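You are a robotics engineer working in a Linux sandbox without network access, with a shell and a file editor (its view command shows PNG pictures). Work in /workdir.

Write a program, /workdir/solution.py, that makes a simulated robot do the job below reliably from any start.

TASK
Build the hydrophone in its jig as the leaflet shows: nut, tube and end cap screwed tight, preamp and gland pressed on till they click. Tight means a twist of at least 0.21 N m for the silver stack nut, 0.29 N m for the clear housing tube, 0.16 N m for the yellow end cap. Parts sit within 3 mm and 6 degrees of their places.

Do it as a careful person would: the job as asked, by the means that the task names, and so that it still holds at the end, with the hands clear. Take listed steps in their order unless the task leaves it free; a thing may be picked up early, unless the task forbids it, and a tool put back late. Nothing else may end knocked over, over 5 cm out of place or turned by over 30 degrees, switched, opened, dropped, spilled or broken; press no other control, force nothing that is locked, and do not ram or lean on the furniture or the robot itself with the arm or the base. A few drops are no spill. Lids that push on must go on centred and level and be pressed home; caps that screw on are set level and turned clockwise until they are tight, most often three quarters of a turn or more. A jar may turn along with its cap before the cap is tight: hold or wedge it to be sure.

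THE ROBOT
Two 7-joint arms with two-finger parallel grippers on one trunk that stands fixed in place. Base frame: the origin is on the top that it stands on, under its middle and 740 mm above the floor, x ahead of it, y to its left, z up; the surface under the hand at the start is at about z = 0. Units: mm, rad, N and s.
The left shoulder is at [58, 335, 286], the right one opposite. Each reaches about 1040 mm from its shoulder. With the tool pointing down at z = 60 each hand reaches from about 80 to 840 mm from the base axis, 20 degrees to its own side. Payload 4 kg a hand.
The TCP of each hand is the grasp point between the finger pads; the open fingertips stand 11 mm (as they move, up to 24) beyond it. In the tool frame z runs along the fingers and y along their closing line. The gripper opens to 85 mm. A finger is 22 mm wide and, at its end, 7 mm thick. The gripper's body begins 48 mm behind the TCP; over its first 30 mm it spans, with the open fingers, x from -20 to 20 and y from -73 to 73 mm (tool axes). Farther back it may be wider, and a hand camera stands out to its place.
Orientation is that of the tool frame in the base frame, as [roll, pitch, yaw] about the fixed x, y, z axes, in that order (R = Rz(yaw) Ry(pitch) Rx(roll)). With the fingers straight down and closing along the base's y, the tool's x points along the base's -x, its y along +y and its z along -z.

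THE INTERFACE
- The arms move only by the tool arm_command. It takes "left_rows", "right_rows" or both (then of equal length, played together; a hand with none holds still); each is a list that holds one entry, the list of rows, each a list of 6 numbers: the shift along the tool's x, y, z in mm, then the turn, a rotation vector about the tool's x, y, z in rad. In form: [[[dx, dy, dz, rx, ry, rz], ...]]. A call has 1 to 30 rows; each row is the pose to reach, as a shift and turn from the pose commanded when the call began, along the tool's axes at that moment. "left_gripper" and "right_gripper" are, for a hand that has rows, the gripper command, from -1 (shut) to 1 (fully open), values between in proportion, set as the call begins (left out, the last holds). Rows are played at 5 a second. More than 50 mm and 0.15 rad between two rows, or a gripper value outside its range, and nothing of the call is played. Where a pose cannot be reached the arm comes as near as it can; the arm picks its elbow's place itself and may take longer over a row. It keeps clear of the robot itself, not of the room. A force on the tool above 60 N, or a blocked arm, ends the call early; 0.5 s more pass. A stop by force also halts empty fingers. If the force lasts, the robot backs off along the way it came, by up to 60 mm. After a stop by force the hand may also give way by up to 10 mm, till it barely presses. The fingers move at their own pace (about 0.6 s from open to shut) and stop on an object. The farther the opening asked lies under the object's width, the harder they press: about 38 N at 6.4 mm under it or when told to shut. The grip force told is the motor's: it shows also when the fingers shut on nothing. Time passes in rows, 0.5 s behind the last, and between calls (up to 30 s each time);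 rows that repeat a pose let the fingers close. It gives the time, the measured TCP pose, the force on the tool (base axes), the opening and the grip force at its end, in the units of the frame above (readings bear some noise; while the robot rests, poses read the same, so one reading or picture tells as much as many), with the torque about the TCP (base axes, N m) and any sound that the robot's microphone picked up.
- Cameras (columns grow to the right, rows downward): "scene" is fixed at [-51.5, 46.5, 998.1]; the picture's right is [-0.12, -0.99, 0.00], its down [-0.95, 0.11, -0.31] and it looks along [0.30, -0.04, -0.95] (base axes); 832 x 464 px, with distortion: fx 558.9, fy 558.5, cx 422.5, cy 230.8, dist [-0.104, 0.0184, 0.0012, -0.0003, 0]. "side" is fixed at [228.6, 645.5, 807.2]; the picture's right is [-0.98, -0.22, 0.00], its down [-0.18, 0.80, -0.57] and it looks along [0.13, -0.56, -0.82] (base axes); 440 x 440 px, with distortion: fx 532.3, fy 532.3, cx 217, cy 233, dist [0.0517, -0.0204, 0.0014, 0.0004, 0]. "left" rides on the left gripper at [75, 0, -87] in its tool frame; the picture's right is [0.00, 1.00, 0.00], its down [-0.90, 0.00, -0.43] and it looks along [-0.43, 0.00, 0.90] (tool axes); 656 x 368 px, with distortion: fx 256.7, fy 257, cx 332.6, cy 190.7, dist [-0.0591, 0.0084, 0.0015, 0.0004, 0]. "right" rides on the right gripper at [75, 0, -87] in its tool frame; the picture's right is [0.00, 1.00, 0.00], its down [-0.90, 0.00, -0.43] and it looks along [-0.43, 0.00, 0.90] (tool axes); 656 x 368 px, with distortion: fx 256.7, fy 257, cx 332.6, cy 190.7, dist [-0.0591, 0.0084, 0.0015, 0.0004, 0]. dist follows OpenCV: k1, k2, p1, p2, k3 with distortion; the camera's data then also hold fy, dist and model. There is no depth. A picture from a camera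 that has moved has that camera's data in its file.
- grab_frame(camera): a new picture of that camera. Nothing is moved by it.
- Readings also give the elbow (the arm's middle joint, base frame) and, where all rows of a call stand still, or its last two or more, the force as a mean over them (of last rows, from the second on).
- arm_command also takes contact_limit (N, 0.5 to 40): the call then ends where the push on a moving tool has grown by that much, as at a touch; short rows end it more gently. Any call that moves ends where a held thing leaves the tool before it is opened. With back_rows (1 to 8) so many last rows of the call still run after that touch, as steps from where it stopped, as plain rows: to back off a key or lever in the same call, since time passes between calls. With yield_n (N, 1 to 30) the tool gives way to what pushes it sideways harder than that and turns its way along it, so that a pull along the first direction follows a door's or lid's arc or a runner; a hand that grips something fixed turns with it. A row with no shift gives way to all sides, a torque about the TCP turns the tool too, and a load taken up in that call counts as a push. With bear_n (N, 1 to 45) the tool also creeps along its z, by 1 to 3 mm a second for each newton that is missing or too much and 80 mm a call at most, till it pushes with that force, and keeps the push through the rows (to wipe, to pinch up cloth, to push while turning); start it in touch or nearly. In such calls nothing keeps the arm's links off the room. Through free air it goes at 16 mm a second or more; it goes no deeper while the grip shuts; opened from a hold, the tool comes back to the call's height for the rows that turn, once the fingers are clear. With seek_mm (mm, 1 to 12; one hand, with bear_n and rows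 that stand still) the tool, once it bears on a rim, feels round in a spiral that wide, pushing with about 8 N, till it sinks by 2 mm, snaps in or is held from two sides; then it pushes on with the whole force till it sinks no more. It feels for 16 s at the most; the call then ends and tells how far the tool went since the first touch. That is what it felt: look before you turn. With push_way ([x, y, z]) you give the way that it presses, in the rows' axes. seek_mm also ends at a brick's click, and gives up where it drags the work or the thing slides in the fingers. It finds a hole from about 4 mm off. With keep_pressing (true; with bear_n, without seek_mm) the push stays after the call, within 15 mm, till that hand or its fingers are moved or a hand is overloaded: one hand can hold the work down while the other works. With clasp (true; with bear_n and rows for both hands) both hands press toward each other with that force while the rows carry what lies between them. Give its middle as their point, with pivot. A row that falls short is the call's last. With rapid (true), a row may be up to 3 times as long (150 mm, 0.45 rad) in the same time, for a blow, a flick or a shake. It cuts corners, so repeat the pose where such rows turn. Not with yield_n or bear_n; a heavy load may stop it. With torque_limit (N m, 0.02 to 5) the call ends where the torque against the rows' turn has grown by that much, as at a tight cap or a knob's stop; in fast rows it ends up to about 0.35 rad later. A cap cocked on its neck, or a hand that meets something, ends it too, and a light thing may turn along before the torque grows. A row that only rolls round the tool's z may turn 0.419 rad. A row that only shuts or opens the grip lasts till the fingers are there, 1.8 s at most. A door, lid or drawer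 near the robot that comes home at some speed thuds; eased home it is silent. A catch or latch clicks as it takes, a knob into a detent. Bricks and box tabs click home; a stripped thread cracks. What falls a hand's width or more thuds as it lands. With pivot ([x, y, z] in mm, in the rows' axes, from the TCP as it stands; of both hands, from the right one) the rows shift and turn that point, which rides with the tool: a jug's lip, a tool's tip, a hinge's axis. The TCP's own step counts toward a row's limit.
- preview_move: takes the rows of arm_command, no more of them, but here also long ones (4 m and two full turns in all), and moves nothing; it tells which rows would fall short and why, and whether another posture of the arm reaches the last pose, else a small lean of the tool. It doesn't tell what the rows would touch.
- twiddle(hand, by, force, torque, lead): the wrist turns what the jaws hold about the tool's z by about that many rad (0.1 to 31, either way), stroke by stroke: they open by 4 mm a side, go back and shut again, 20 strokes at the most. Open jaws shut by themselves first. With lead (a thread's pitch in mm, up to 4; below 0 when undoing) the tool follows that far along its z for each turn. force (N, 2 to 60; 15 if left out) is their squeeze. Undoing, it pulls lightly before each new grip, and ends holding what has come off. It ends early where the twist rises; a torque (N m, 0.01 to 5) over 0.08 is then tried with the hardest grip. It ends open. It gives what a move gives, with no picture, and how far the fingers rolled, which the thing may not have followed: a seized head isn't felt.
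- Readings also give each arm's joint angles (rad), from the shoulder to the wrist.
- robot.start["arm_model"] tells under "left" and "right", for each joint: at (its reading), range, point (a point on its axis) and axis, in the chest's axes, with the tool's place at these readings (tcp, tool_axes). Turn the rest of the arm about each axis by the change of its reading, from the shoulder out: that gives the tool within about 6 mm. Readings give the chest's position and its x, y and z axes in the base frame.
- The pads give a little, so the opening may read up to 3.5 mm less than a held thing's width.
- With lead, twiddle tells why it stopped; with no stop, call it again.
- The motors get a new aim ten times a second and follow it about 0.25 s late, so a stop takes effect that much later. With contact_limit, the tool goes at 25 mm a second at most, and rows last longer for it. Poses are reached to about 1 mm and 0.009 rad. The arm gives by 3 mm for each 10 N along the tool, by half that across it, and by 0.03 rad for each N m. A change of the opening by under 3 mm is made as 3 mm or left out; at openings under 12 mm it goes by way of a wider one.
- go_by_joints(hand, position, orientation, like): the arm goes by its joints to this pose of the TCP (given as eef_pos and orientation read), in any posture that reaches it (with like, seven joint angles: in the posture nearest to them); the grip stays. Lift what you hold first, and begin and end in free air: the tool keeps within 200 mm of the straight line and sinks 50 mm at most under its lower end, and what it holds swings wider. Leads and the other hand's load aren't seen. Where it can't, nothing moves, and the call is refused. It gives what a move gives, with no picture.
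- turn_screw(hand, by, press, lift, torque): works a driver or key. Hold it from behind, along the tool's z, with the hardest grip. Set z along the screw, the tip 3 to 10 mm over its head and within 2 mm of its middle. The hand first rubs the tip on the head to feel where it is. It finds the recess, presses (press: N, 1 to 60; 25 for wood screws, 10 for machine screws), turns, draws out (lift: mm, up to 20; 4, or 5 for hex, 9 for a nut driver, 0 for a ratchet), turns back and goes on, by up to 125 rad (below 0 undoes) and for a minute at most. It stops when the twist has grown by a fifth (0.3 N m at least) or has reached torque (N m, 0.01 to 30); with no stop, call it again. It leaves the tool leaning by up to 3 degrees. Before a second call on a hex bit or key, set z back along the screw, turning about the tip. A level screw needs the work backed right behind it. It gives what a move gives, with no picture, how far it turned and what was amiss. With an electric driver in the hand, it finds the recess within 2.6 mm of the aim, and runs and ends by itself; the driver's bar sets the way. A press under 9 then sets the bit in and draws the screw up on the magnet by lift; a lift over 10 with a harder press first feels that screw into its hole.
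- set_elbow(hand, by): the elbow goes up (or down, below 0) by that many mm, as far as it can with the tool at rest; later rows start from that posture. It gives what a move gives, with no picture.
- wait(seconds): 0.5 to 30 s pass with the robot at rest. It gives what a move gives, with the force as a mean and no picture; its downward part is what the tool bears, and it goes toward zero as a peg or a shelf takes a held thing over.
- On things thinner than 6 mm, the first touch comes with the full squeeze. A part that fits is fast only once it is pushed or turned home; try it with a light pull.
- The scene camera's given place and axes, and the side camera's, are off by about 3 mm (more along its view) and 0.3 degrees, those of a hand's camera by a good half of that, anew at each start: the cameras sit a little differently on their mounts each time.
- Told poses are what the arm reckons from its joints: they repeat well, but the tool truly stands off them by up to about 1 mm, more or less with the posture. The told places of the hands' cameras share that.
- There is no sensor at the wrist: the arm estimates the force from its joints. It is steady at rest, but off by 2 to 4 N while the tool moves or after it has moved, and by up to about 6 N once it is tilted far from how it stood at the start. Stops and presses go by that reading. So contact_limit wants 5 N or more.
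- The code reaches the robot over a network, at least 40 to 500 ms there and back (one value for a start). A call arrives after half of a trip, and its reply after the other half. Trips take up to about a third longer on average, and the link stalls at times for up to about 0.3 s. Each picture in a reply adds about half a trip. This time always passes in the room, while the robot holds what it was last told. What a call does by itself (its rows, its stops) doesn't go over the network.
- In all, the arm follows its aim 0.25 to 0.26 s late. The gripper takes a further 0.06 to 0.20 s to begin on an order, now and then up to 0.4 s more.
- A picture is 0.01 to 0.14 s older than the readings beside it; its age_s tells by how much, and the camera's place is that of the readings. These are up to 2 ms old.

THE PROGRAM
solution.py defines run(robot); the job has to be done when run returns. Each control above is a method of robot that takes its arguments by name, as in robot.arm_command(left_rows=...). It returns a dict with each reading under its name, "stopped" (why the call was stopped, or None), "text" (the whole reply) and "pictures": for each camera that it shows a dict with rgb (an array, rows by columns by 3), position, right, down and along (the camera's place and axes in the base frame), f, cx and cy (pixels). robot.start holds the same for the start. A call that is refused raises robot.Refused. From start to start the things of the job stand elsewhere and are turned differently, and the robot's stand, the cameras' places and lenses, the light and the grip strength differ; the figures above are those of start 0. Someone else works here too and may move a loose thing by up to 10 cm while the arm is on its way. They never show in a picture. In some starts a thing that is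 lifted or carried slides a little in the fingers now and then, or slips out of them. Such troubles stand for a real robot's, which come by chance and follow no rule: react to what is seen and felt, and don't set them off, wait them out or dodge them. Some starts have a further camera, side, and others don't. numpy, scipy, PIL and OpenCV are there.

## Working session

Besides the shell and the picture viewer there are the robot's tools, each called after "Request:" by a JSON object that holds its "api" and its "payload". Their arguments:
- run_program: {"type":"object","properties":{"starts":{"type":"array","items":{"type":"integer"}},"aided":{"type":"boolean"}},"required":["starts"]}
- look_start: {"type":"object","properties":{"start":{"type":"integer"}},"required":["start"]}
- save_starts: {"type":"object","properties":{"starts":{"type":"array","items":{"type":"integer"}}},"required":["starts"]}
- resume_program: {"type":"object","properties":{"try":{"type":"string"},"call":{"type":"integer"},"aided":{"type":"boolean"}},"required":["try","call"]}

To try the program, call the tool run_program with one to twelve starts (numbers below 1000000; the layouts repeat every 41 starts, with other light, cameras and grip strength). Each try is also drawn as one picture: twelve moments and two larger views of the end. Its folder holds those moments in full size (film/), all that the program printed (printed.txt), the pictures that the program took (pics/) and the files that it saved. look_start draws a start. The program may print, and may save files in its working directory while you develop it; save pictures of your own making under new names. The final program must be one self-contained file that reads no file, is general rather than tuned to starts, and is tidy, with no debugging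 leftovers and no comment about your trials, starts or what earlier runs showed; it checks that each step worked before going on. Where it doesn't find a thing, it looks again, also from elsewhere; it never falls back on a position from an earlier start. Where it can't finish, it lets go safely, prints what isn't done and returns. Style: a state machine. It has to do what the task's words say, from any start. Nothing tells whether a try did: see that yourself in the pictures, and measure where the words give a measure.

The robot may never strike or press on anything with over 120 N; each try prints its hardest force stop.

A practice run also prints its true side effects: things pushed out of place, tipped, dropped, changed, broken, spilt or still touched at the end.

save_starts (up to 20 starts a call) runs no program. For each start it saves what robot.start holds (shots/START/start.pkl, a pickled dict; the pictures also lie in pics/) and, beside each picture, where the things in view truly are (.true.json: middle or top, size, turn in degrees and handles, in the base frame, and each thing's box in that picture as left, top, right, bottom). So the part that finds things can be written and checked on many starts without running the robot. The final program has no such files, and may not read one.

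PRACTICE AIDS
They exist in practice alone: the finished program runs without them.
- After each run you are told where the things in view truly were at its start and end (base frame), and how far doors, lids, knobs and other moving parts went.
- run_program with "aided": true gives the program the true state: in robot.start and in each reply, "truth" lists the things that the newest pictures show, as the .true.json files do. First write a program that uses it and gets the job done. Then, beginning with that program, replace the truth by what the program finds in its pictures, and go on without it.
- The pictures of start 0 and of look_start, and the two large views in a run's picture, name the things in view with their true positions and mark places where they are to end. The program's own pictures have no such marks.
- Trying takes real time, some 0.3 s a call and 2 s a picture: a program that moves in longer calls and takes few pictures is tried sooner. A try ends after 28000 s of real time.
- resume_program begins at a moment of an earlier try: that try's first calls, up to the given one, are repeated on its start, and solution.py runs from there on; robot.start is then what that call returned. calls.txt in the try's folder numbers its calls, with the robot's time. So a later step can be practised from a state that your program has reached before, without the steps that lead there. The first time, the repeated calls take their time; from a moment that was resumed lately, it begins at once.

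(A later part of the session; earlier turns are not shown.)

```bash
cd /workdir && ls && wc -l src/*.py && cat src/a_geometry.py src/b_body.py src/c_arm.py
```

```text
__pycache__
build.sh
collect.py
colours.pkl
devkit.py
devlib.py
exp.py
gt.pkl
hydro.py
lay.py
mont.py
mounts.pkl
pics
runs
shotlib.py
shots
solution.py
src
start0
t
v
vis.py
  154 src/a_geometry.py
  100 src/b_body.py
  161 src/c_arm.py
  192 src/d_kit.py
  249 src/e_plans.py
  244 src/f_sight.py
  159 src/g_eyes.py
   68 src/h_hands.py
 1327 total
"""Builds the hydrophone in its jig with a two-armed robot. Units: mm, rad, N."""
import math
from collections import Counter
from dataclasses import dataclass, replace
from functools import cache, cached_property
from itertools import islice, product

import cv2
import numpy as np
from scipy.optimize import least_squares
from scipy.spatial.transform import Rotation

# ---------------------------------------------------------------- geometry

UP = np.array([0.0, 0.0, 1.0])
TOOL_DOWN = np.diag([-1.0, 1.0, -1.0])
rad = math.radians


def vec(*values):
    return np.array(values, float)


def unit(v):
    return v / np.sqrt((v * v).sum(-1, keepdims=True) + 1e-24)


def turn(rotvec):
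    return cv2.Rodrigues(rotvec)[0]


def rotvec_of(matrix):
    return Rotation.from_matrix(matrix).as_rotvec()


def wrap(angle):
    return (angle + math.pi) % (2 * math.pi) - math.pi


def bearing(v):
    return math.atan2(v[1], v[0])


def heading(angle):
    return vec(math.cos(angle), math.sin(angle), 0)


def angle_between(a, b):
    return math.acos(min(max(unit(a) @ unit(b), -1), 1))


def across(direction):
    """A level direction at right angles to the given one."""
    return unit(vec(-direction[1], direction[0] + 1e-7, 0))


def shortest_turn(a, b):
    """The least rotation that takes direction a to direction b."""
    return turn(unit(np.cross(a, b) + 1e-7 * across(a)) * angle_between(a, b))


def at_height(point, z):
    return vec(point[0], point[1], z)


def hoop(radius, height, spacing):
    """Points round a circle, and the directions out from its middle."""
    angles = np.linspace(0, 2 * math.pi, max(10, round(2 * math.pi * radius / spacing)), endpoint=False)
    outward = np.column_stack([np.cos(angles), np.sin(angles), 0 * angles])
    return radius * outward + UP * height, outward


def stroke(start, end, spacing):
    """Points along a line, and its direction at each."""
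    count = math.ceil(np.linalg.norm(end - start) / spacing)
    return start + (np.arange(count)[:, None] + 0.5) / count * (end - start), np.tile(unit(end - start), (count, 1))


def tool_axes(yaw, lean=0.0):
    """Fingers down, camera on the side opposite to yaw; lean > 0 lowers the camera's side."""
    return turn(UP * yaw) @ turn(vec(0, -lean, 0)) @ TOOL_DOWN


def yaw_and_tilt(axes):
    """Splits tool axes into a yaw and a tilt (a rotation vector in the yawed frame)."""
    tilt = shortest_turn(-UP, axes[:, 2])
    yaw = bearing(-(tilt.T @ axes)[:, 0])
    return yaw, turn(-UP * yaw) @ rotvec_of(tilt)


@dataclass
class Pose:
    at: np.ndarray
    axes: np.ndarray

    def to_world(self, points):
        return points @ self.axes.T + self.at

    def to_local(self, points):
        return (points - self.at) @ self.axes

    def moved(self, shift):
        return Pose(self.at + shift, self.axes)

    def towards(self, other, share):
        swing = rotvec_of(self.axes.T @ other.axes)
        return Pose(self.at + share * (other.at - self.at), self.axes @ turn(share * swing))


@dataclass
class Cylinder:
    """An obstacle between two end points."""
    foot: np.ndarray
    head: np.ndarray
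    radius: float

    @staticmethod
    def standing(place, radius, top, bottom=-20.0):
        return Cylinder(at_height(place, bottom), at_height(place, top), radius)

    def distance(self, points):
        half = np.linalg.norm(self.head - self.foot) / 2
        axis = unit(self.head - self.foot)
        offset = points - (self.foot + self.head) / 2
        along = offset @ axis
        out = np.sqrt(np.maximum((offset ** 2).sum(-1) - along ** 2, 0)) - self.radius
        over = np.abs(along) - half
        return np.hypot(np.maximum(out, 0), np.maximum(over, 0)) + np.minimum(np.maximum(out, over), 0)


@dataclass
class Box:
    """An obstacle with a pose and half sizes."""
    pose: Pose
    half: np.ndarray

    @staticmethod
    def between(low, high):
        low, high = vec(*low), vec(*high)
        return Box(Pose((low + high) / 2, np.eye(3)), (high - low) / 2)

    def distance(self, points):
        out = np.abs(self.pose.to_local(points)) - self.half
        return np.linalg.norm(np.maximum(out, 0), axis=-1) + np.minimum(out.max(-1), 0)


def clearance(points, obstacles, enough=40.0):
    """The least distance from the points to any obstacle; from `enough` on it is not told apart."""
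    middle = (points.min(0) + points.max(0)) / 2
    spread = np.linalg.norm(points - middle, axis=1).max()
    near = (o for o in obstacles if o.distance(middle) < spread + enough)
    return min([enough] + [float(o.distance(points).min()) for o in near])


# ---------------------------------------------------------------- the robot's body

SIDES = {"left": 1, "right": -1}
UPPER_ARM, FOREARM, WRIST_TO_TCP = 421.0, 314.5, 309.5
CAMERA_IN_TOOL = vec(75, 0, -87)
PAD_HALF, FULL_OPENING = 11.0, 85.0


def shoulder(side):
    return vec(58, 335 * SIDES[side], 286)


def tip_reach(opening):
    """How far the fingertips stand beyond the TCP."""
    return float(np.interp(opening, [0, 20, 38, 57, 70.6, 85.3], [23.7, 23.8, 22.4, 19.2, 15.8, 10.7]))


def block_points(low, high, step):
    """Points on the faces of a box."""
    ticks = [np.linspace(a, b, max(2, math.ceil((b - a) / step) + 1)) for a, b in zip(low, high)]
    grid = np.stack(np.meshgrid(*ticks, indexing="ij"), -1).reshape(-1, 3)
    return grid[(np.isclose(grid, low) | np.isclose(grid, high)).any(1)]


@cache
def finger_points(opening):
    """Points on both fingers, in the tool frame."""
    y, tip = opening / 2, tip_reach(opening)
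    one = np.vstack([block_points((-11, y, tip - 10), (11, y + 7, tip), 4),
                     block_points((-11, y, tip - 38), (11, y + 14, tip - 10), 7),
                     block_points((-17, y + 2, tip - 52), (17, y + 26, tip - 38), 9)])
    return np.vstack([one, one * vec(1, -1, 1)])


def housing_points(opening):
    """Points on the gripper's body, the camera and the wrist, in the tool frame."""
    span = 62 + 11 * opening / FULL_OPENING
    return np.vstack([block_points((-20, -span, -88), (20, span, -46), 14),
                      block_points((-58, -40, -135), (40, 40, -88), 18),
                      block_points((52, -20, -125), (96, 20, -78), 14),
                      block_points((-46, -50, -200), (98, 50, -135), 26),
                      block_points((-44, -44, -340), (44, 44, -200), 44)])


@cache
def hand_points(opening):
    return np.vstack([finger_points(opening), housing_points(opening)])


@cache
def hand_envelope():
    """Points round all that the hand may take up, whatever its opening."""
    return np.vstack([block_points((-14, -54, -46), (14, 54, tip_reach(0)), 10), hand_points(FULL_OPENING)])


@dataclass
class Posture:
    """The arm's shape with its elbow straight up."""
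    elbow: np.ndarray
    roll: np.ndarray       # the last joint, from 0 to 2 pi between its stops
    slack: np.ndarray      # how far the nearest joint is from its limit (below 0: out of reach)


def posture(side, at, axes):
    """The posture for a tool pose, or for a whole array of them."""
    def dot(a, b):
        return np.clip((a * b).sum(-1), -1, 1)

    fingers = axes[..., 2]
    reach = at - WRIST_TO_TCP * fingers - shoulder(side)
    span = np.linalg.norm(reach, axis=-1, keepdims=True)
    line = reach / span
    hinge = unit(np.cross(UP, line))
    along = (span ** 2 + UPPER_ARM ** 2 - FOREARM ** 2) / (2 * span)
    upper_arm = along * line + np.sqrt(np.maximum(UPPER_ARM ** 2 - along ** 2, 0)) * np.cross(line, hinge)
    forearm = unit(reach - upper_arm)
    bend = np.arccos(dot(forearm, fingers))
    wrist_hinge = unit(np.cross(forearm, fingers))
    roll = np.arctan2(-dot(wrist_hinge, axes[..., 0]), dot(wrist_hinge, axes[..., 1])) % (2 * math.pi)
    slack = np.min([(span[..., 0] - 256) / 60, (722 - span[..., 0]) / 100, 1.98 - bend, (bend - 0.1) * 2.5,
                    2.4 - np.arccos(dot(hinge, wrist_hinge)), (math.pi - 0.3 - np.abs(roll - math.pi)) / 2,
                    1.7 - np.abs(np.arctan2(line[..., 1], line[..., 0])) + np.maximum(line[..., 2] - 0.7, 0) * 3], 0)
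    return Posture(shoulder(side) + upper_arm, roll, slack)


def postures(side, poses):
    return posture(side, np.array([p.at for p in poses]), np.array([p.axes for p in poses]))


def links(side, pose, elbow):
    """An arm as obstacles for the other one."""
    wrist = pose.to_world(-WRIST_TO_TCP * UP)
    return [Cylinder(shoulder(side), elbow, 55), Cylinder(elbow, wrist, 52), Cylinder(wrist, pose.at, 80)]


def strain(slack):
    """A cost that grows toward the arm's limits."""
    return np.maximum(0.4 - slack, 0) ** 2 * 10


# ---------------------------------------------------------------- moving the arms

ASTRAY = 2.5    # a tool that ends farther than this from its aim did not get there


class Trouble(Exception):
    """A step did not work; the job looks again and tries anew."""


def spaced(corners, step, swing=0.125):
    """Poses along a chain of corners, at most step mm apart, easing in and out."""
    costs = [max(np.linalg.norm(b.at - a.at) / step, np.linalg.norm(rotvec_of(a.axes.T @ b.axes)) / swing, 1e-6)
             for a, b in zip(corners, corners[1:])]
    marks = np.r_[0, np.cumsum(costs)]
    count = math.ceil(marks[-1] + 1) if marks[-1] > 2 else math.ceil(marks[-1])
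    paces = np.ones(count)
    if marks[-1] > 2:
        paces[[0, -1]] = 0.5
    poses = []
    for mark in np.cumsum(paces) / paces.sum() * marks[-1]:
        i = min(np.searchsorted(marks, mark) - 1, len(costs) - 1)
        poses.append(corners[i].towards(corners[i + 1], (mark - marks[i]) / costs[i]))
    return poses


def sweep(side, start, goal, extra_turns, round_shoulder):
    """Poses from start to goal, in a line or in an arc round the shoulder."""
    (yaw0, tilt0), (yaw1, tilt1) = yaw_and_tilt(start.axes), yaw_and_tilt(goal.axes)
    yaw_change = wrap(yaw1 - yaw0) + 2 * math.pi * extra_turns
    w0, w1 = (p.at - WRIST_TO_TCP * p.axes[:, 2] - shoulder(side) for p in (start, goal))
    count = math.ceil(max(np.linalg.norm(goal.at - start.at) / 30, abs(yaw_change) / 0.15,
                          np.linalg.norm(tilt1 - tilt0) / 0.12, 1))
    poses = []
    for s in np.linspace(0, 1, count + 1)[1:]:
        axes = turn(UP * (yaw0 + s * yaw_change)) @ turn(tilt0 + s * (tilt1 - tilt0)) @ TOOL_DOWN
        at = start.at + s * (goal.at - start.at)
        if round_shoulder:
            radius = (1 - s) * np.hypot(*w0[:2]) + s * np.hypot(*w1[:2])
            wrist = radius * heading(bearing(w0) + s * wrap(bearing(w1) - bearing(w0)))
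            at = at_height(shoulder(side) + wrist + WRIST_TO_TCP * axes[:, 2], at[2])
        poses.append(Pose(at, axes))
    return poses


def within_reach(side, poses):
    """Whether the arm can run through the poses with its elbow up; the first may be strained."""
    shapes = postures(side, poses)
    return shapes.slack.min() >= min(shapes.slack[0], 0) - 0.03 and np.abs(np.diff(shapes.roll)).max() < 1.2


def find_routes(side, start, goal, points, obstacles, margin=20.0):
    """Chains of poses to the goal that are in reach and keep the points off the obstacles."""
    ends = np.array([clearance(p.to_world(points), obstacles) for p in (start, goal)])
    if ends[1] < 0:
        return
    level = max(start.at[2], goal.at[2])
    for height in [None] + [level + rise for rise in (0, 50, 100, 160, 230) if level + rise < 420]:
        first, last = ((p if height is None else Pose(at_height(p.at, height), p.axes)) for p in (start, goal))
        for extra_turns, round_shoulder in product((0, 1, -1), (False, True)):
            poses = [start] + spaced([start, first], 25) + sweep(side, first, last, extra_turns, round_shoulder)
            poses += spaced([last, goal], 25)
            away = np.array([[np.linalg.norm(p.at - end.at) for end in (start, goal)] for p in poses])
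            needs = np.minimum((ends + 0.1 * away - 2).min(1), margin)
            if within_reach(side, poses) and all(clearance(p.to_world(points), obstacles, margin) >= need
                                                 for p, need in zip(poses, needs)):
                yield poses


class Arm:
    """One arm with its gripper. It keeps track of the pose that was last commanded."""

    def __init__(self, robot, side, readings):
        self.robot, self.side, self.readings = robot, side, readings
        self.aim = self.pose
        self.opening = FULL_OPENING

    def read(self, name):
        return self.readings[f"{self.side}_{name}"]

    @property
    def pose(self):
        return Pose(vec(*self.read("eef_pos")), Rotation.from_euler("xyz", self.read("orientation")).as_matrix())

    @property
    def width(self):
        return self.read("width")

    def call(self, name, **arguments):
        try:
            reply = getattr(self.robot, name)(**arguments)
        except self.robot.Refused as refusal:
            raise Trouble(f"{name} was refused: {refusal}") from refusal
        self.readings.update(reply)
        return reply

    def row(self, pose):
        return np.r_[self.aim.to_local(pose.at), rotvec_of(self.aim.axes.T @ pose.axes)]

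    def rows(self, poses):
        """As many of the poses as fit into one call, as rows."""
        rows = [self.row(poses[0])]
        for pose in poses[1:30]:
            if np.linalg.norm(self.row(pose)[3:] - rows[-1][3:]) > 0.148:
                break
            rows.append(self.row(pose))
        return [row.tolist() for row in rows]

    def can_follow(self, poses):
        """Asks the robot whether it reaches all of these poses."""
        chosen = poses[::-max(2, math.ceil(len(poses) / 30))][::-1]
        try:
            reply = self.robot.preview_move(**{f"{self.side}_rows": [[self.row(p).tolist() for p in chosen]]})
        except self.robot.Refused:
            return False
        return "fall short" not in reply["text"]

    def play(self, poses, opening=None, **options):
        """Plays the poses; returns the last reply, which may tell of a stop."""
        while True:
            rows = self.rows(poses)
            if opening is not None:
                self.opening = float(np.clip(opening, 0, FULL_OPENING))
                options[f"{self.side}_gripper"] = 2 * self.opening / FULL_OPENING - 1
            reply = self.call("arm_command", **{f"{self.side}_rows": [rows]}, **options)
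            self.aim = poses[len(rows) - 1]
            astray = np.linalg.norm(self.pose.at - self.aim.at) > ASTRAY
            if reply["stopped"] or astray or "bear_n" in options:
                self.aim = self.pose
                return reply
            self.aim = self.aim.towards(self.pose, 0.2)
            poses = poses[len(rows):]
            if not poses:
                return reply

    def run(self, corners, step=40.0, opening=None):
        """Goes through the corners in free air."""
        for _ in range(2):
            reply = self.play(spaced([self.aim] + corners, step), opening)
            miss = np.linalg.norm(self.pose.at - corners[-1].at)
            if reply["stopped"] or miss > 15:
                raise Trouble(reply["stopped"] or f"the {self.side} hand fell short of its aim")
            if miss <= ASTRAY:
                return
            corners = corners[-1:]

    def feel(self, goal, step=4.0, limit=6.0):
        """Goes gently toward the goal; tells whether it touched something on the way."""
        reply = self.play(spaced([self.aim, goal], step), contact_limit=limit)
        if "left the tool" in (reply["stopped"] or ""):
            raise Trouble(reply["stopped"])
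        return bool(reply["stopped"])

    def grip(self, opening):
        self.play([self.aim] * 2, opening)

    def press(self, force, seconds, **options):
        """Bears straight down with that force."""
        way = (self.aim.axes.T @ -UP).tolist()
        return self.play([self.aim] * round(5 * seconds), bear_n=force, push_way=way, **options)
```

```bash
cd /workdir && cat src/d_kit.py src/e_plans.py
```

```text
# ---------------------------------------------------------------- the kit and its leaflet

@dataclass(frozen=True)
class Band:
    """A slice of a round thing, between two heights and two radii; a cone loses `taper` on its way up."""
    paint: str
    low: float
    high: float
    inner: float
    outer: float
    taper: float = 0.0

    def corners(self):
        return [(self.inner, self.low), (self.outer, self.low), (self.outer - self.taper, self.high),
                (self.inner, self.high)]

    def lifted(self, rise):
        return replace(self, low=self.low + rise, high=self.high + rise)


@dataclass(frozen=True)
class Kind:
    """A round part. Heights count from its middle along its axis, which points up once it is fitted."""
    name: str
    bands: tuple                # what is seen of it; it is spotted by the first band's paint
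    width: float                # what the pads close on
    hold: tuple                 # the heights that the pads cover when they come along the axis
    waist: tuple                # the same when they come from the side
    slants: tuple = (0,)        # angles between fingers and axis with which it can be fitted
    wall: float = 0.0           # a soft ring is pinched by its wall, at this radius
    either_way: bool = False    # both ends are alike
    stands: bool = True

    @cached_property
    def radius(self):
        return max(band.outer for band in self.bands)

    @cached_property
    def half(self):
        return max(-band.low for band in self.bands)

    @property
    def opening(self):
        """How far the fingers open to take it or let it go."""
        return min(self.width + (8 if self.wall else 16), FULL_OPENING)


def ring(name, paint, inner, outer, half, **grip):
    return Kind(name, (Band(paint, -half, half, inner, outer),), either_way=True,
                **{"width": 2 * outer, "waist": (-half, half), **grip})


SEAL = ring("seal ring", "red", 23, 28.4, 2.5, width=5, hold=(-2.5, 2.5), slants=(38,), wall=26)
SLEEVE = ring("sleeve", "blue", 3.4, 6, 22.5, hold=(6.5, 22.5), waist=(0, 20))
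PIEZO = ring("piezo ring", "cream", 6.5, 17, 4, hold=(-3.2, 4))
COPPER = ring("contact ring", "copper", 6.5, 19, 2.5, hold=(-3, 2.5))
WEIGHT = ring("tail weight", "brass", 3.5, 19, 7, hold=(-5, 7))
NUT = ring("stack nut", "silver", 3.2, 13.9, 7, hold=(-4, 7))
PREAMP = Kind("preamp", (Band("green", -9, 7, 2, 17), Band("brass", 7, 9, 2, 5)), width=34, hold=(-6, 7), waist=(-9, 7))
TUBE = Kind("housing tube", (Band("black", -56, -42, 23.3, 27.7), Band("clear", -42, 46, 23.3, 26),
                             Band("black", 46, 56, 22.5, 24.4)), width=53, hold=(26, 56), waist=(6, 28))
CAP = Kind("end cap", (Band("yellow", 2, 10, 5.1, 28.9), Band("yellow", -10, 2, 25, 28.9)),
           width=58, hold=(-6, 10), waist=(-10, 10))
GLAND = Kind("cable gland", (Band("black", -10.5, 3.5, 0, 9), Band("black", 3.5, 19.5, 0, 6.5, 2.8),
                             Band("brass", -19.5, -10.5, 0, 5)),
             width=18.5, hold=(-8.5, 3.5), waist=(-8.5, 13.5), slants=(0, 90), stands=False)


@dataclass(frozen=True)
class Step:
    """One part of the build. Heights are those of the part's middle over the bench."""
    kind: Kind
    rest: float                 # where it comes to rest when it is put on
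    home: float                 # where it ends
    twist: float = 0.0          # the least twist that makes it tight (N m)
    pitch: float = 0.0
    push: float = 0.0           # the force that makes it click (N)


STEPS = (Step(SEAL, 22, 22), Step(SLEEVE, 56.5, 56.5),
         *(Step(kind, z, z) for kind, z in zip((PIEZO, COPPER) * 4, np.arange(38, 78, 6.5))),
         Step(WEIGHT, 87.8, 87.8), Step(NUT, 108, 101.4, twist=0.21, pitch=1.0), Step(PREAMP, 128, 119.5, push=20),
         Step(TUBE, 84.4, 80, twist=0.29, pitch=1.5), Step(CAP, 140.6, 136, twist=0.16, pitch=1.5),
         Step(GLAND, 163, 156.8, push=22))


@dataclass(frozen=True, eq=False)
class Part:
    kind: Kind
    at: np.ndarray
    axis: np.ndarray

    @property
    def tilt(self):
        return angle_between(self.axis, UP)

    @cached_property
    def pose(self):
        return Pose(self.at, turn(across(self.axis) * self.tilt))

    @property
    def body(self):
        return Cylinder(self.at - self.kind.half * self.axis, self.at + self.kind.half * self.axis, self.kind.radius)

    def points(self):
        """Points round the part."""
        heights = np.linspace(-self.kind.half, self.kind.half, 2 + int(self.kind.half / 12))
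        return self.pose.to_world(np.vstack([hoop(self.kind.radius, height, 12)[0] for height in heights]))

    def seen_from(self, tool):
        return Part(self.kind, tool.to_local(self.at), self.axis @ tool.axes)

    def carried_to(self, tool):
        return Part(self.kind, tool.to_world(self.at), tool.axes @ self.axis)


BOARD_TOP, PLATE_TOP, BOSS_TOP, ROD_TOP = 9.0, 20.0, 34.0, 123.0
BOARD_FROM, BOARD_TO = vec(-138, -300, -20), vec(162, 300, BOARD_TOP)
TABLE_FROM, TABLE_TO = vec(-420, -640), vec(330, 590)
PEDESTALS = ((5, 170), (5, 240), (-70, 170), (-70, 240), (5, -105), (-70, -105), (-70, -175))
CROSS, PIN, BUSH = vec(90, 120, 0), vec(0, 110, 0), vec(95, -215, 0)
HOLDER_TOP = 17.0
LEAFLET_WIDTH, LEAFLET_HEIGHT, LEAFLET_SLOPE = 420.0, 297.0, rad(27)
TRAVEL_HEIGHT = 82.0      # nothing that lies loose on the bench is as high as this


@dataclass
class Bench:
    """What is known of the work place."""
    jig: np.ndarray             # the rod's axis, at the height of the bench
    leaflet: Pose               # the middle of its lower edge, with z up along the sheet
    mast_top: np.ndarray        # the scene camera, on its mast between the arms
    loose: list
    done: int = 0               # how many steps of the build are done

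    def box(self, low, high):
        return Box.between(self.jig + low, self.jig + high)

    def floor(self, points, margin=0.0):
        """The height of the board or the bench under the points."""
        beside = (points - self.jig)[..., :2]
        return BOARD_TOP * (np.maximum(BOARD_FROM[:2] - beside, beside - BOARD_TO[:2]).max(-1) <= margin)

    def laid(self, part):
        """The part as it comes to rest at its place: flat, tipped over the board's edge, or lying."""
        kind, way, rise = part.kind, unit(part.axis * vec(1, 1, 0)), abs(part.axis[2])
        if rise < 0.45:
            span = 0.85 * max(kind.half, kind.radius)
            back, front = self.floor(part.at + np.outer((-span, span), way))
            axis = unit(2 * span * way + UP * (front - back))
            return Part(kind, at_height(part.at, (back + front) / 2 + kind.radius), axis)
        on_holder = np.linalg.norm(vec(*PEDESTALS, CROSS[:2]) - (part.at - self.jig)[:2], axis=1).min() < 10
        floor = HOLDER_TOP if on_holder else self.floor(part.at + kind.radius * way * np.sign(part.axis[2]))
        return replace(part, at=at_height(part.at, floor + kind.half * rise + kind.radius * math.sin(part.tilt)))

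    def built(self):
        return [Part(step.kind, self.jig + UP * step.home, UP) for step in STEPS[:self.done]]

    def work(self):
        """The jig with what stands in it."""
        return [self.box(vec(-49, -49, 0), vec(49, 49, PLATE_TOP)), Cylinder.standing(self.jig, 22, BOSS_TOP),
                Cylinder.standing(self.jig, 3, ROD_TOP)] + [part.body for part in self.built()]

    def holders(self):
        arms = [self.box(CROSS - half, CROSS + half + UP * HOLDER_TOP) for half in (vec(34, 3, 0), vec(3, 34, 0))]
        return arms + [Cylinder.standing(self.jig + PIN, 3, 22), Cylinder.standing(self.jig + BUSH, 14, 20),
                       *(Cylinder.standing(self.jig + vec(x, y, 0), 10, 20) for x, y in PEDESTALS)]

    def room(self):
        """The leaflet behind the board, the walls with the window sill, and the robot's own stands."""
        sheet = vec(40, LEAFLET_WIDTH / 2, LEAFLET_HEIGHT / 2)
        return [Box(Pose(self.leaflet.to_world(sheet * vec(1, 0, 1)), self.leaflet.axes), sheet + 3),
                self.box(vec(405, -2000, -500), vec(900, 2000, 2000)),
                self.box(vec(345, -2000, 310), vec(900, 2000, 2000)),
                self.box(vec(-2000, -1200, -500), vec(900, -650, 2000)),
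                Cylinder.standing(vec(0, 0, 0), 58, 60), Box.between((-70, -36, 0), (82, 36, 135)),
                Cylinder(vec(-20, 0, 100), self.mast_top, 28),
                *(Cylinder.standing(shoulder(side), 56, 340) for side in SIDES)]

    def obstacles(self, but=None):
        """Everything but the floor."""
        return self.work() + self.holders() + self.room() + [part.body for part in self.loose if part is not but]

    def travel_obstacles(self):
        low_things = self.box(vec(-2000, -2000, -500), vec(2000, 2000, TRAVEL_HEIGHT - 20))
        tall = [part.body for part in self.loose if part.points()[:, 2].max() > TRAVEL_HEIGHT - 20]
        return [low_things] + self.work() + self.room() + tall

    def is_clear(self, points, obstacles, margin):
        return (points[:, 2] - self.floor(points)).min() > 0.5 and clearance(points, obstacles, margin) >= margin


# ---------------------------------------------------------------- where the hand goes

YAWS = np.array([turn(UP * rad(degrees)) for degrees in range(0, 360, 15)])
LEANS = (0, 12, -12, 24, -24, 35, -35, 45, -45)
FLOOR_GAP = 1.2           # the fingertips stay this far over what a part lies on
UPRIGHT, LYING = 0.0, math.pi / 2
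STEEPEST_SET_DOWN = rad(92)


@dataclass
class Pinch:
    """A way to pinch a part: the line on it that the pads should cover, and the tool orientations for that."""
    part: Part
    line: np.ndarray
    axes: np.ndarray
    width: float
    opening: float
    wall: float = 0.0


@dataclass
class Grasp:
    side: str
    pose: Pose
    pinch: Pinch
    cost: float

    @cached_property
    def held(self):
        return self.pinch.part.seen_from(self.pose)

    @cached_property
    def hover(self):
        """The pose from which the hand comes in."""
        lowest = self.pose.to_world(hand_points(self.pinch.opening))[:, 2].min()
        way = self.pose.axes[:, 2]
        return self.pose.moved(way * max(TRAVEL_HEIGHT - lowest, 45) / way[2])


def fits_directly(held):
    """Whether a part that is held like this can go straight onto the work."""
    slant = math.degrees(angle_between(held.axis, -UP))
    return abs(held.axis[1]) < 0.3 and any(abs(slant - allowed) < 1 for allowed in held.kind.slants)


def raised(pose, points, height):
    """The pose, lifted till none of its points is below that height."""
    return pose.moved(UP * max(height - pose.to_world(points)[:, 2].min(), 0))


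def axes_closing_along(closing, ways, leans):
    """Tool orientations with the fingers along these ways, and with these leans from the steepest way."""
    steepest = unit(closing * closing[2] - UP)
    leaning = [turn(closing * rad(lean)) @ steepest for lean in leans]
    ways = ways + [way for way in leaning if all(way @ other < math.cos(rad(3)) for other in ways)]
    return [np.column_stack([np.cross(closing, way), closing, way]) for way in ways if way[2] < -0.64]


def pinches(part, cramped):
    """The ways to pinch a part; in a cramped place also those that grip it less well."""
    kind, flat = part.kind, abs(part.axis[2]) > math.cos(rad(40))
    gap = 7 if cramped else kind.opening - kind.width
    spins = range(0, 360, 15) if flat else [end + roll for end in (0, 180) for roll in (0, 15, -15, 28, -28)]
    for turned in [part, replace(part, axis=-part.axis)][:1 + (kind.either_way and not flat)]:
        axes = []
        for spin in spins:
            closing = turn(turned.axis * rad(spin)) @ across(turned.axis)
            level = abs(closing[2]) < 0.03
            if level or flat or cramped:
                ways = [turn(closing * rad(slant)) @ -turned.axis for s in kind.slants for slant in {s, -s}]
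                axes += axes_closing_along(closing, ways, LEANS if not kind.wall and (level or not flat) else ())
        span = kind.hold if flat and turned.axis[2] > 0 else kind.waist
        line = turned.at + np.linspace(*span, 16)[:, None] * turned.axis
        room = kind.half - span[1]
        for shift in (0, room, -room, -2 * room) if cramped and room > 5 else (0,):
            for wall in {kind.wall, -kind.wall} if axes else ():
                yield Pinch(turned, line + shift * turned.axis, np.array(axes), kind.width, kind.width + gap, wall)
    if cramped and abs(part.axis[2]) < 0.35 and 2 * kind.half + gap < FULL_OPENING:
        axes = np.array(axes_closing_along(part.axis, [], LEANS) + axes_closing_along(-part.axis, [], LEANS))
        for shift in (0, 6, -6):
            line = part.at + shift * across(part.axis) + np.linspace(-1, 2, 16)[:, None] * UP
            yield Pinch(part, line, axes, 2 * kind.half, 2 * kind.half + gap)


def place_pads(bench, pinch):
    """For each orientation, the TCP that covers the pinch's line best, and the share that it covers."""
    tip, axes, middle = tip_reach(pinch.width), pinch.axes, pinch.line.mean(0)
    along = np.abs(axes[:, :, 2] @ (pinch.line[-1] - middle))
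    crosswise = np.linalg.norm(np.cross(axes[:, :, 2], pinch.part.axis), axis=1)
    if pinch.wall:
        offsets, depth = -7.5 * np.sign(axes[:, 2, :1]), along + 2.5
    else:
        offsets = np.tile(vec(0, 2.5, -2.5, 5, -5, 7, -7), (len(axes), 1))
        depth = along + min(pinch.part.kind.radius, 9) * crosswise
    places = np.stack(np.broadcast_arrays(offsets, pinch.wall, tip - depth[:, None]), -1)
    at = middle - np.einsum("nij,nkj->nki", axes, places)
    edges = ((pinch.width / 2, tip), (pinch.width / 2 + 7, tip), (pinch.opening / 2 + 7, tip_reach(pinch.opening)))
    corners = np.array([[(x, side * y, z) for x in (PAD_HALF, -PAD_HALF) for y, z in edges] for side in (1, -1)])
    corners = at[:, :, None, None] + np.einsum("nij,fcj->nfci", axes, corners)[:, None]
    lack = (bench.floor(corners, 1).max(-1) + FLOOR_GAP - corners[..., 2].min(-1)).max(-1).clip(0)
    upward = unit(UP - axes[:, :, 1] * axes[:, 2:, 1])
    at = at + (upward / upward[:, 2:])[:, None] * lack[..., None]
    local = np.einsum("nkpi,nij->nkpj", pinch.line - at[:, :, None], axes)
    covered = (np.abs(local[..., 0]) < PAD_HALF + 0.1) & (local[..., 2] < tip + 0.1 - 1.5 * crosswise[:, None, None])
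    shares = covered.mean(-1) - np.abs(local[..., 0].mean(-1)) / 60
    return at[np.arange(len(at)), shares.argmax(1)], shares.max(1)


def find_grasps(bench, part, hands, cramped):
    """All grasps of the part that are in reach, best first; hands tells how each tool stands now."""
    grasps = []
    for pinch in pinches(part, cramped):
        at, cover = place_pads(bench, pinch)
        fingers = pinch.axes[:, :, 2]
        for side, now in hands.items():
            slack = np.min([posture(side, p, pinch.axes).slack for p in (at, at - 75 * fingers, at + 80 * UP)], 0)
            costs = (strain(slack) + 2 * (1 - cover) + np.arccos(np.minimum(-fingers[:, 2], 1)) ** 2
                     + 2 * np.abs(pinch.axes[:, 2, 1]) + np.linalg.norm(pinch.line.mean(0) - part.at) / 60
                     + max(-SIDES[side] * (part.at[1] - bench.jig[1]) - 40, 0) / 200
                     + 0.08 * np.linalg.norm(rotvec_of(now.axes.T @ pinch.axes), axis=1))
            grasps += [Grasp(side, Pose(at[i], pinch.axes[i]), pinch, costs[i])
                       for i in np.flatnonzero((slack > 0) & (cover > 0.3))]
    return sorted(grasps, key=lambda grasp: grasp.cost)


def has_room(grasp, obstacles, gap):
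    """Whether the open fingers keep that gap from the obstacles on their way in, and the housing some more."""
    fingers, housing = finger_points(grasp.pinch.opening), housing_points(grasp.pinch.opening)
    if grasp.pose.to_world(housing)[:, 2].min() < BOARD_TOP + 10:
        return False
    return all(clearance(p.to_world(fingers), obstacles, gap) >= gap
               and clearance(p.to_world(housing), obstacles, gap + 5) >= gap + 5
               for p in (grasp.pose.towards(grasp.hover, share) for share in (0, 1, 0.25, 0.5)))


def resting_axes(held, tilt):
    """Tool orientations, one for each yaw, that give the held part that tilt."""
    options = [shortest_turn(TOOL_DOWN @ held.axis, vec(sign * math.sin(tilt), 0, math.cos(tilt))) @ TOOL_DOWN
               for sign in (1, -1)]
    return YAWS @ min(options, key=lambda axes: axes[2, 2])


def entry_height(bench, kind):
    """The height of a part's middle as it waits over the work."""
    return max([ROD_TOP] + [part.at[2] + part.kind.half for part in bench.built()]) + kind.half + 12


def fit_poses(bench, side, held, now):
    """Tool poses that hold the part over the work, best first, each with how far it can go down from there."""
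    step = STEPS[bench.done]
    top = entry_height(bench, held.kind)
    points = hand_points(held.kind.opening)
    obstacles = bench.obstacles()
    options = []
    for axes in resting_axes(held, UPRIGHT):
        pose = Pose(bench.jig + UP * top - axes @ held.at, axes)
        slack = postures(side, [pose.moved(UP * 30), pose, pose.moved(UP * (step.home - top))]).slack.min()
        if slack > 0:
            options.append((strain(slack) + 0.1 * np.linalg.norm(rotvec_of(now.axes.T @ axes)), pose))
    for _, pose in sorted(options, key=lambda option: option[0]):
        path = [pose.moved(UP * (z - top)).to_world(points) for z in (top, (top + step.rest) / 2, max(step.rest, 58))]
        if all(bench.is_clear(p, obstacles[len(bench.work()):], 8) for p in path):
            yield pose


def free_spots(bench, part):
    """Level places with room for the part, on the board or beside it."""
    x, y = np.meshgrid(np.arange(-190, 130, 30.0), np.arange(-440, 441, 30.0))
    spots = bench.jig + np.column_stack([x.ravel(), y.ravel(), np.zeros(x.size)])
    size = math.hypot(part.kind.radius, part.kind.half * (part.kind is not TUBE))
    spots[:, 2] = bench.floor(spots)
    room = np.min([o.distance(spots + UP * 6) for o in bench.obstacles(but=part)], 0) - size
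    level = bench.floor(spots, size + 8) == spots[:, 2]
    inside = bench.box(BOARD_FROM + vec(size + 8, size + 8, 0), BOARD_TO - vec(size + 8, size + 8, 0))
    level &= (spots[:, 2] == 0) | (inside.distance(spots * vec(1, 1, 0)) <= 0)
    return spots[level & (room > 16)], room[level & (room > 16)]


def set_down_poses(bench, part, side, held, tilt):
    """Tool poses that set the held part down with that tilt, best first."""
    kind = held.kind
    spots, room = free_spots(bench, part)
    axes = resting_axes(held, tilt)
    at = (spots + UP * (kind.radius if tilt else kind.half))[:, None] - axes @ held.at
    slack = np.minimum(posture(side, at, axes).slack, posture(side, at + UP * 90, axes).slack)
    from_above = np.max([posture(s, spots + UP * 40, tool_axes(math.pi)).slack for s in SIDES], 0)
    costs = strain(slack) + (strain(from_above) - np.minimum(room, 45) / 45
                             + np.linalg.norm(spots - bench.jig, axis=1) / 500)[:, None]
    costs[slack < 0.03] = math.inf
    obstacles, points = bench.obstacles(but=part), hand_points(kind.opening)
    for index in np.argsort(costs, axis=None)[:min(400, np.isfinite(costs).sum())]:
        pose = Pose(at.reshape(-1, 3)[index], axes[index % len(axes)])
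        housing = pose.to_world(housing_points(FULL_OPENING))
        if housing[:, 2].min() < BOARD_TOP + 10:
            return
        tips = pose.to_world(finger_points(kind.width))
        pose = pose.moved(UP * np.clip((bench.floor(tips) + 0.6 - tips[:, 2]).max(), 0, 3))
        if bench.is_clear(np.vstack([pose.to_world(points), held.carried_to(pose).points() + UP]), obstacles, 10):
            yield pose


def plan_picks(bench, part, hands, arms, regrasps=2):
    """Ways to take the part, best first: a grasp, and the tilt to set it down with if it can't go on directly."""
    obstacles = {side: bench.obstacles(but=part) + arms.get(side, []) for side in hands}
    tilts = [UPRIGHT] * (regrasps > 0 and part.kind.stands) + [LYING] * (regrasps > 1 and part.tilt > rad(45))
    for cramped in (False, True)[:1 + (regrasps > 1)]:
        grasps = find_grasps(bench, part, hands, cramped)
        for gap in (6, 2):
            for grasp in grasps:
                if (fits_directly(grasp.held) and has_room(grasp, obstacles[grasp.side], gap)
                        and any(fit_poses(bench, grasp.side, grasp.held, grasp.pose))):
                    yield grasp, None
        for tilt in tilts:
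            leans = [angle_between(resting_axes(grasp.held, tilt)[0][:, 2], -UP) for grasp in grasps]
            ranked = sorted((g.cost + 0.7 * lean ** 2, i) for i, (g, lean) in enumerate(zip(grasps, leans))
                            if lean < STEEPEST_SET_DOWN)
            roomy = (grasps[i] for _, i in ranked if has_room(grasps[i], obstacles[grasps[i].side], 2))
            for grasp in islice(roomy, 10):
                if any(useful_set_downs(bench, part, grasp.side, grasp.held, tilt, hands)):
                    yield grasp, tilt


def useful_set_downs(bench, part, side, held, tilt, hands):
    """The set-down poses from which the part can be taken again in a better way."""
    rest = replace(bench, loose=[other for other in bench.loose if other is not part])
    for pose in islice(set_down_poses(bench, part, side, held, tilt), 6):
        regrasps = int(tilt == LYING and part.kind.stands)
        if any(plan_picks(rest, held.carried_to(pose), hands, {}, regrasps)):
            yield pose


def view_poses(bench, side, target, opening, liked_axes):
    """Tool poses from which the hand's camera sees the target from above, best first."""
    axes = np.concatenate([[liked_axes]] + [YAWS @ tool_axes(0, rad(lean)) for lean in (0, -20, 20, 38)])
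    turning = np.linalg.norm(rotvec_of(liked_axes.T @ axes), axis=1)
    options = []
    for distance, sideways in product((160, 200, 260), (0, -0.3, 0.12)):
        sight = axes @ unit(vec(sideways, 0, 1))
        at = target - axes @ CAMERA_IN_TOOL - distance * sight
        slack = posture(side, at, axes).slack
        costs = strain(slack) / 2 + 4 * (1 + sight[:, 2]) + distance / 150 + 0.3 * turning
        options += [(costs[i], Pose(at[i], axes[i])) for i in np.flatnonzero(slack > 0)]
    obstacles, points = bench.travel_obstacles(), hand_points(opening)
    for _, pose in sorted(options, key=lambda option: option[0]):
        line = np.linspace(pose.to_world(CAMERA_IN_TOOL), target, 12)[:-3]
        if clearance(pose.to_world(points), obstacles) > 15 and clearance(line, bench.work()[3:]) > 0:
            yield pose
```

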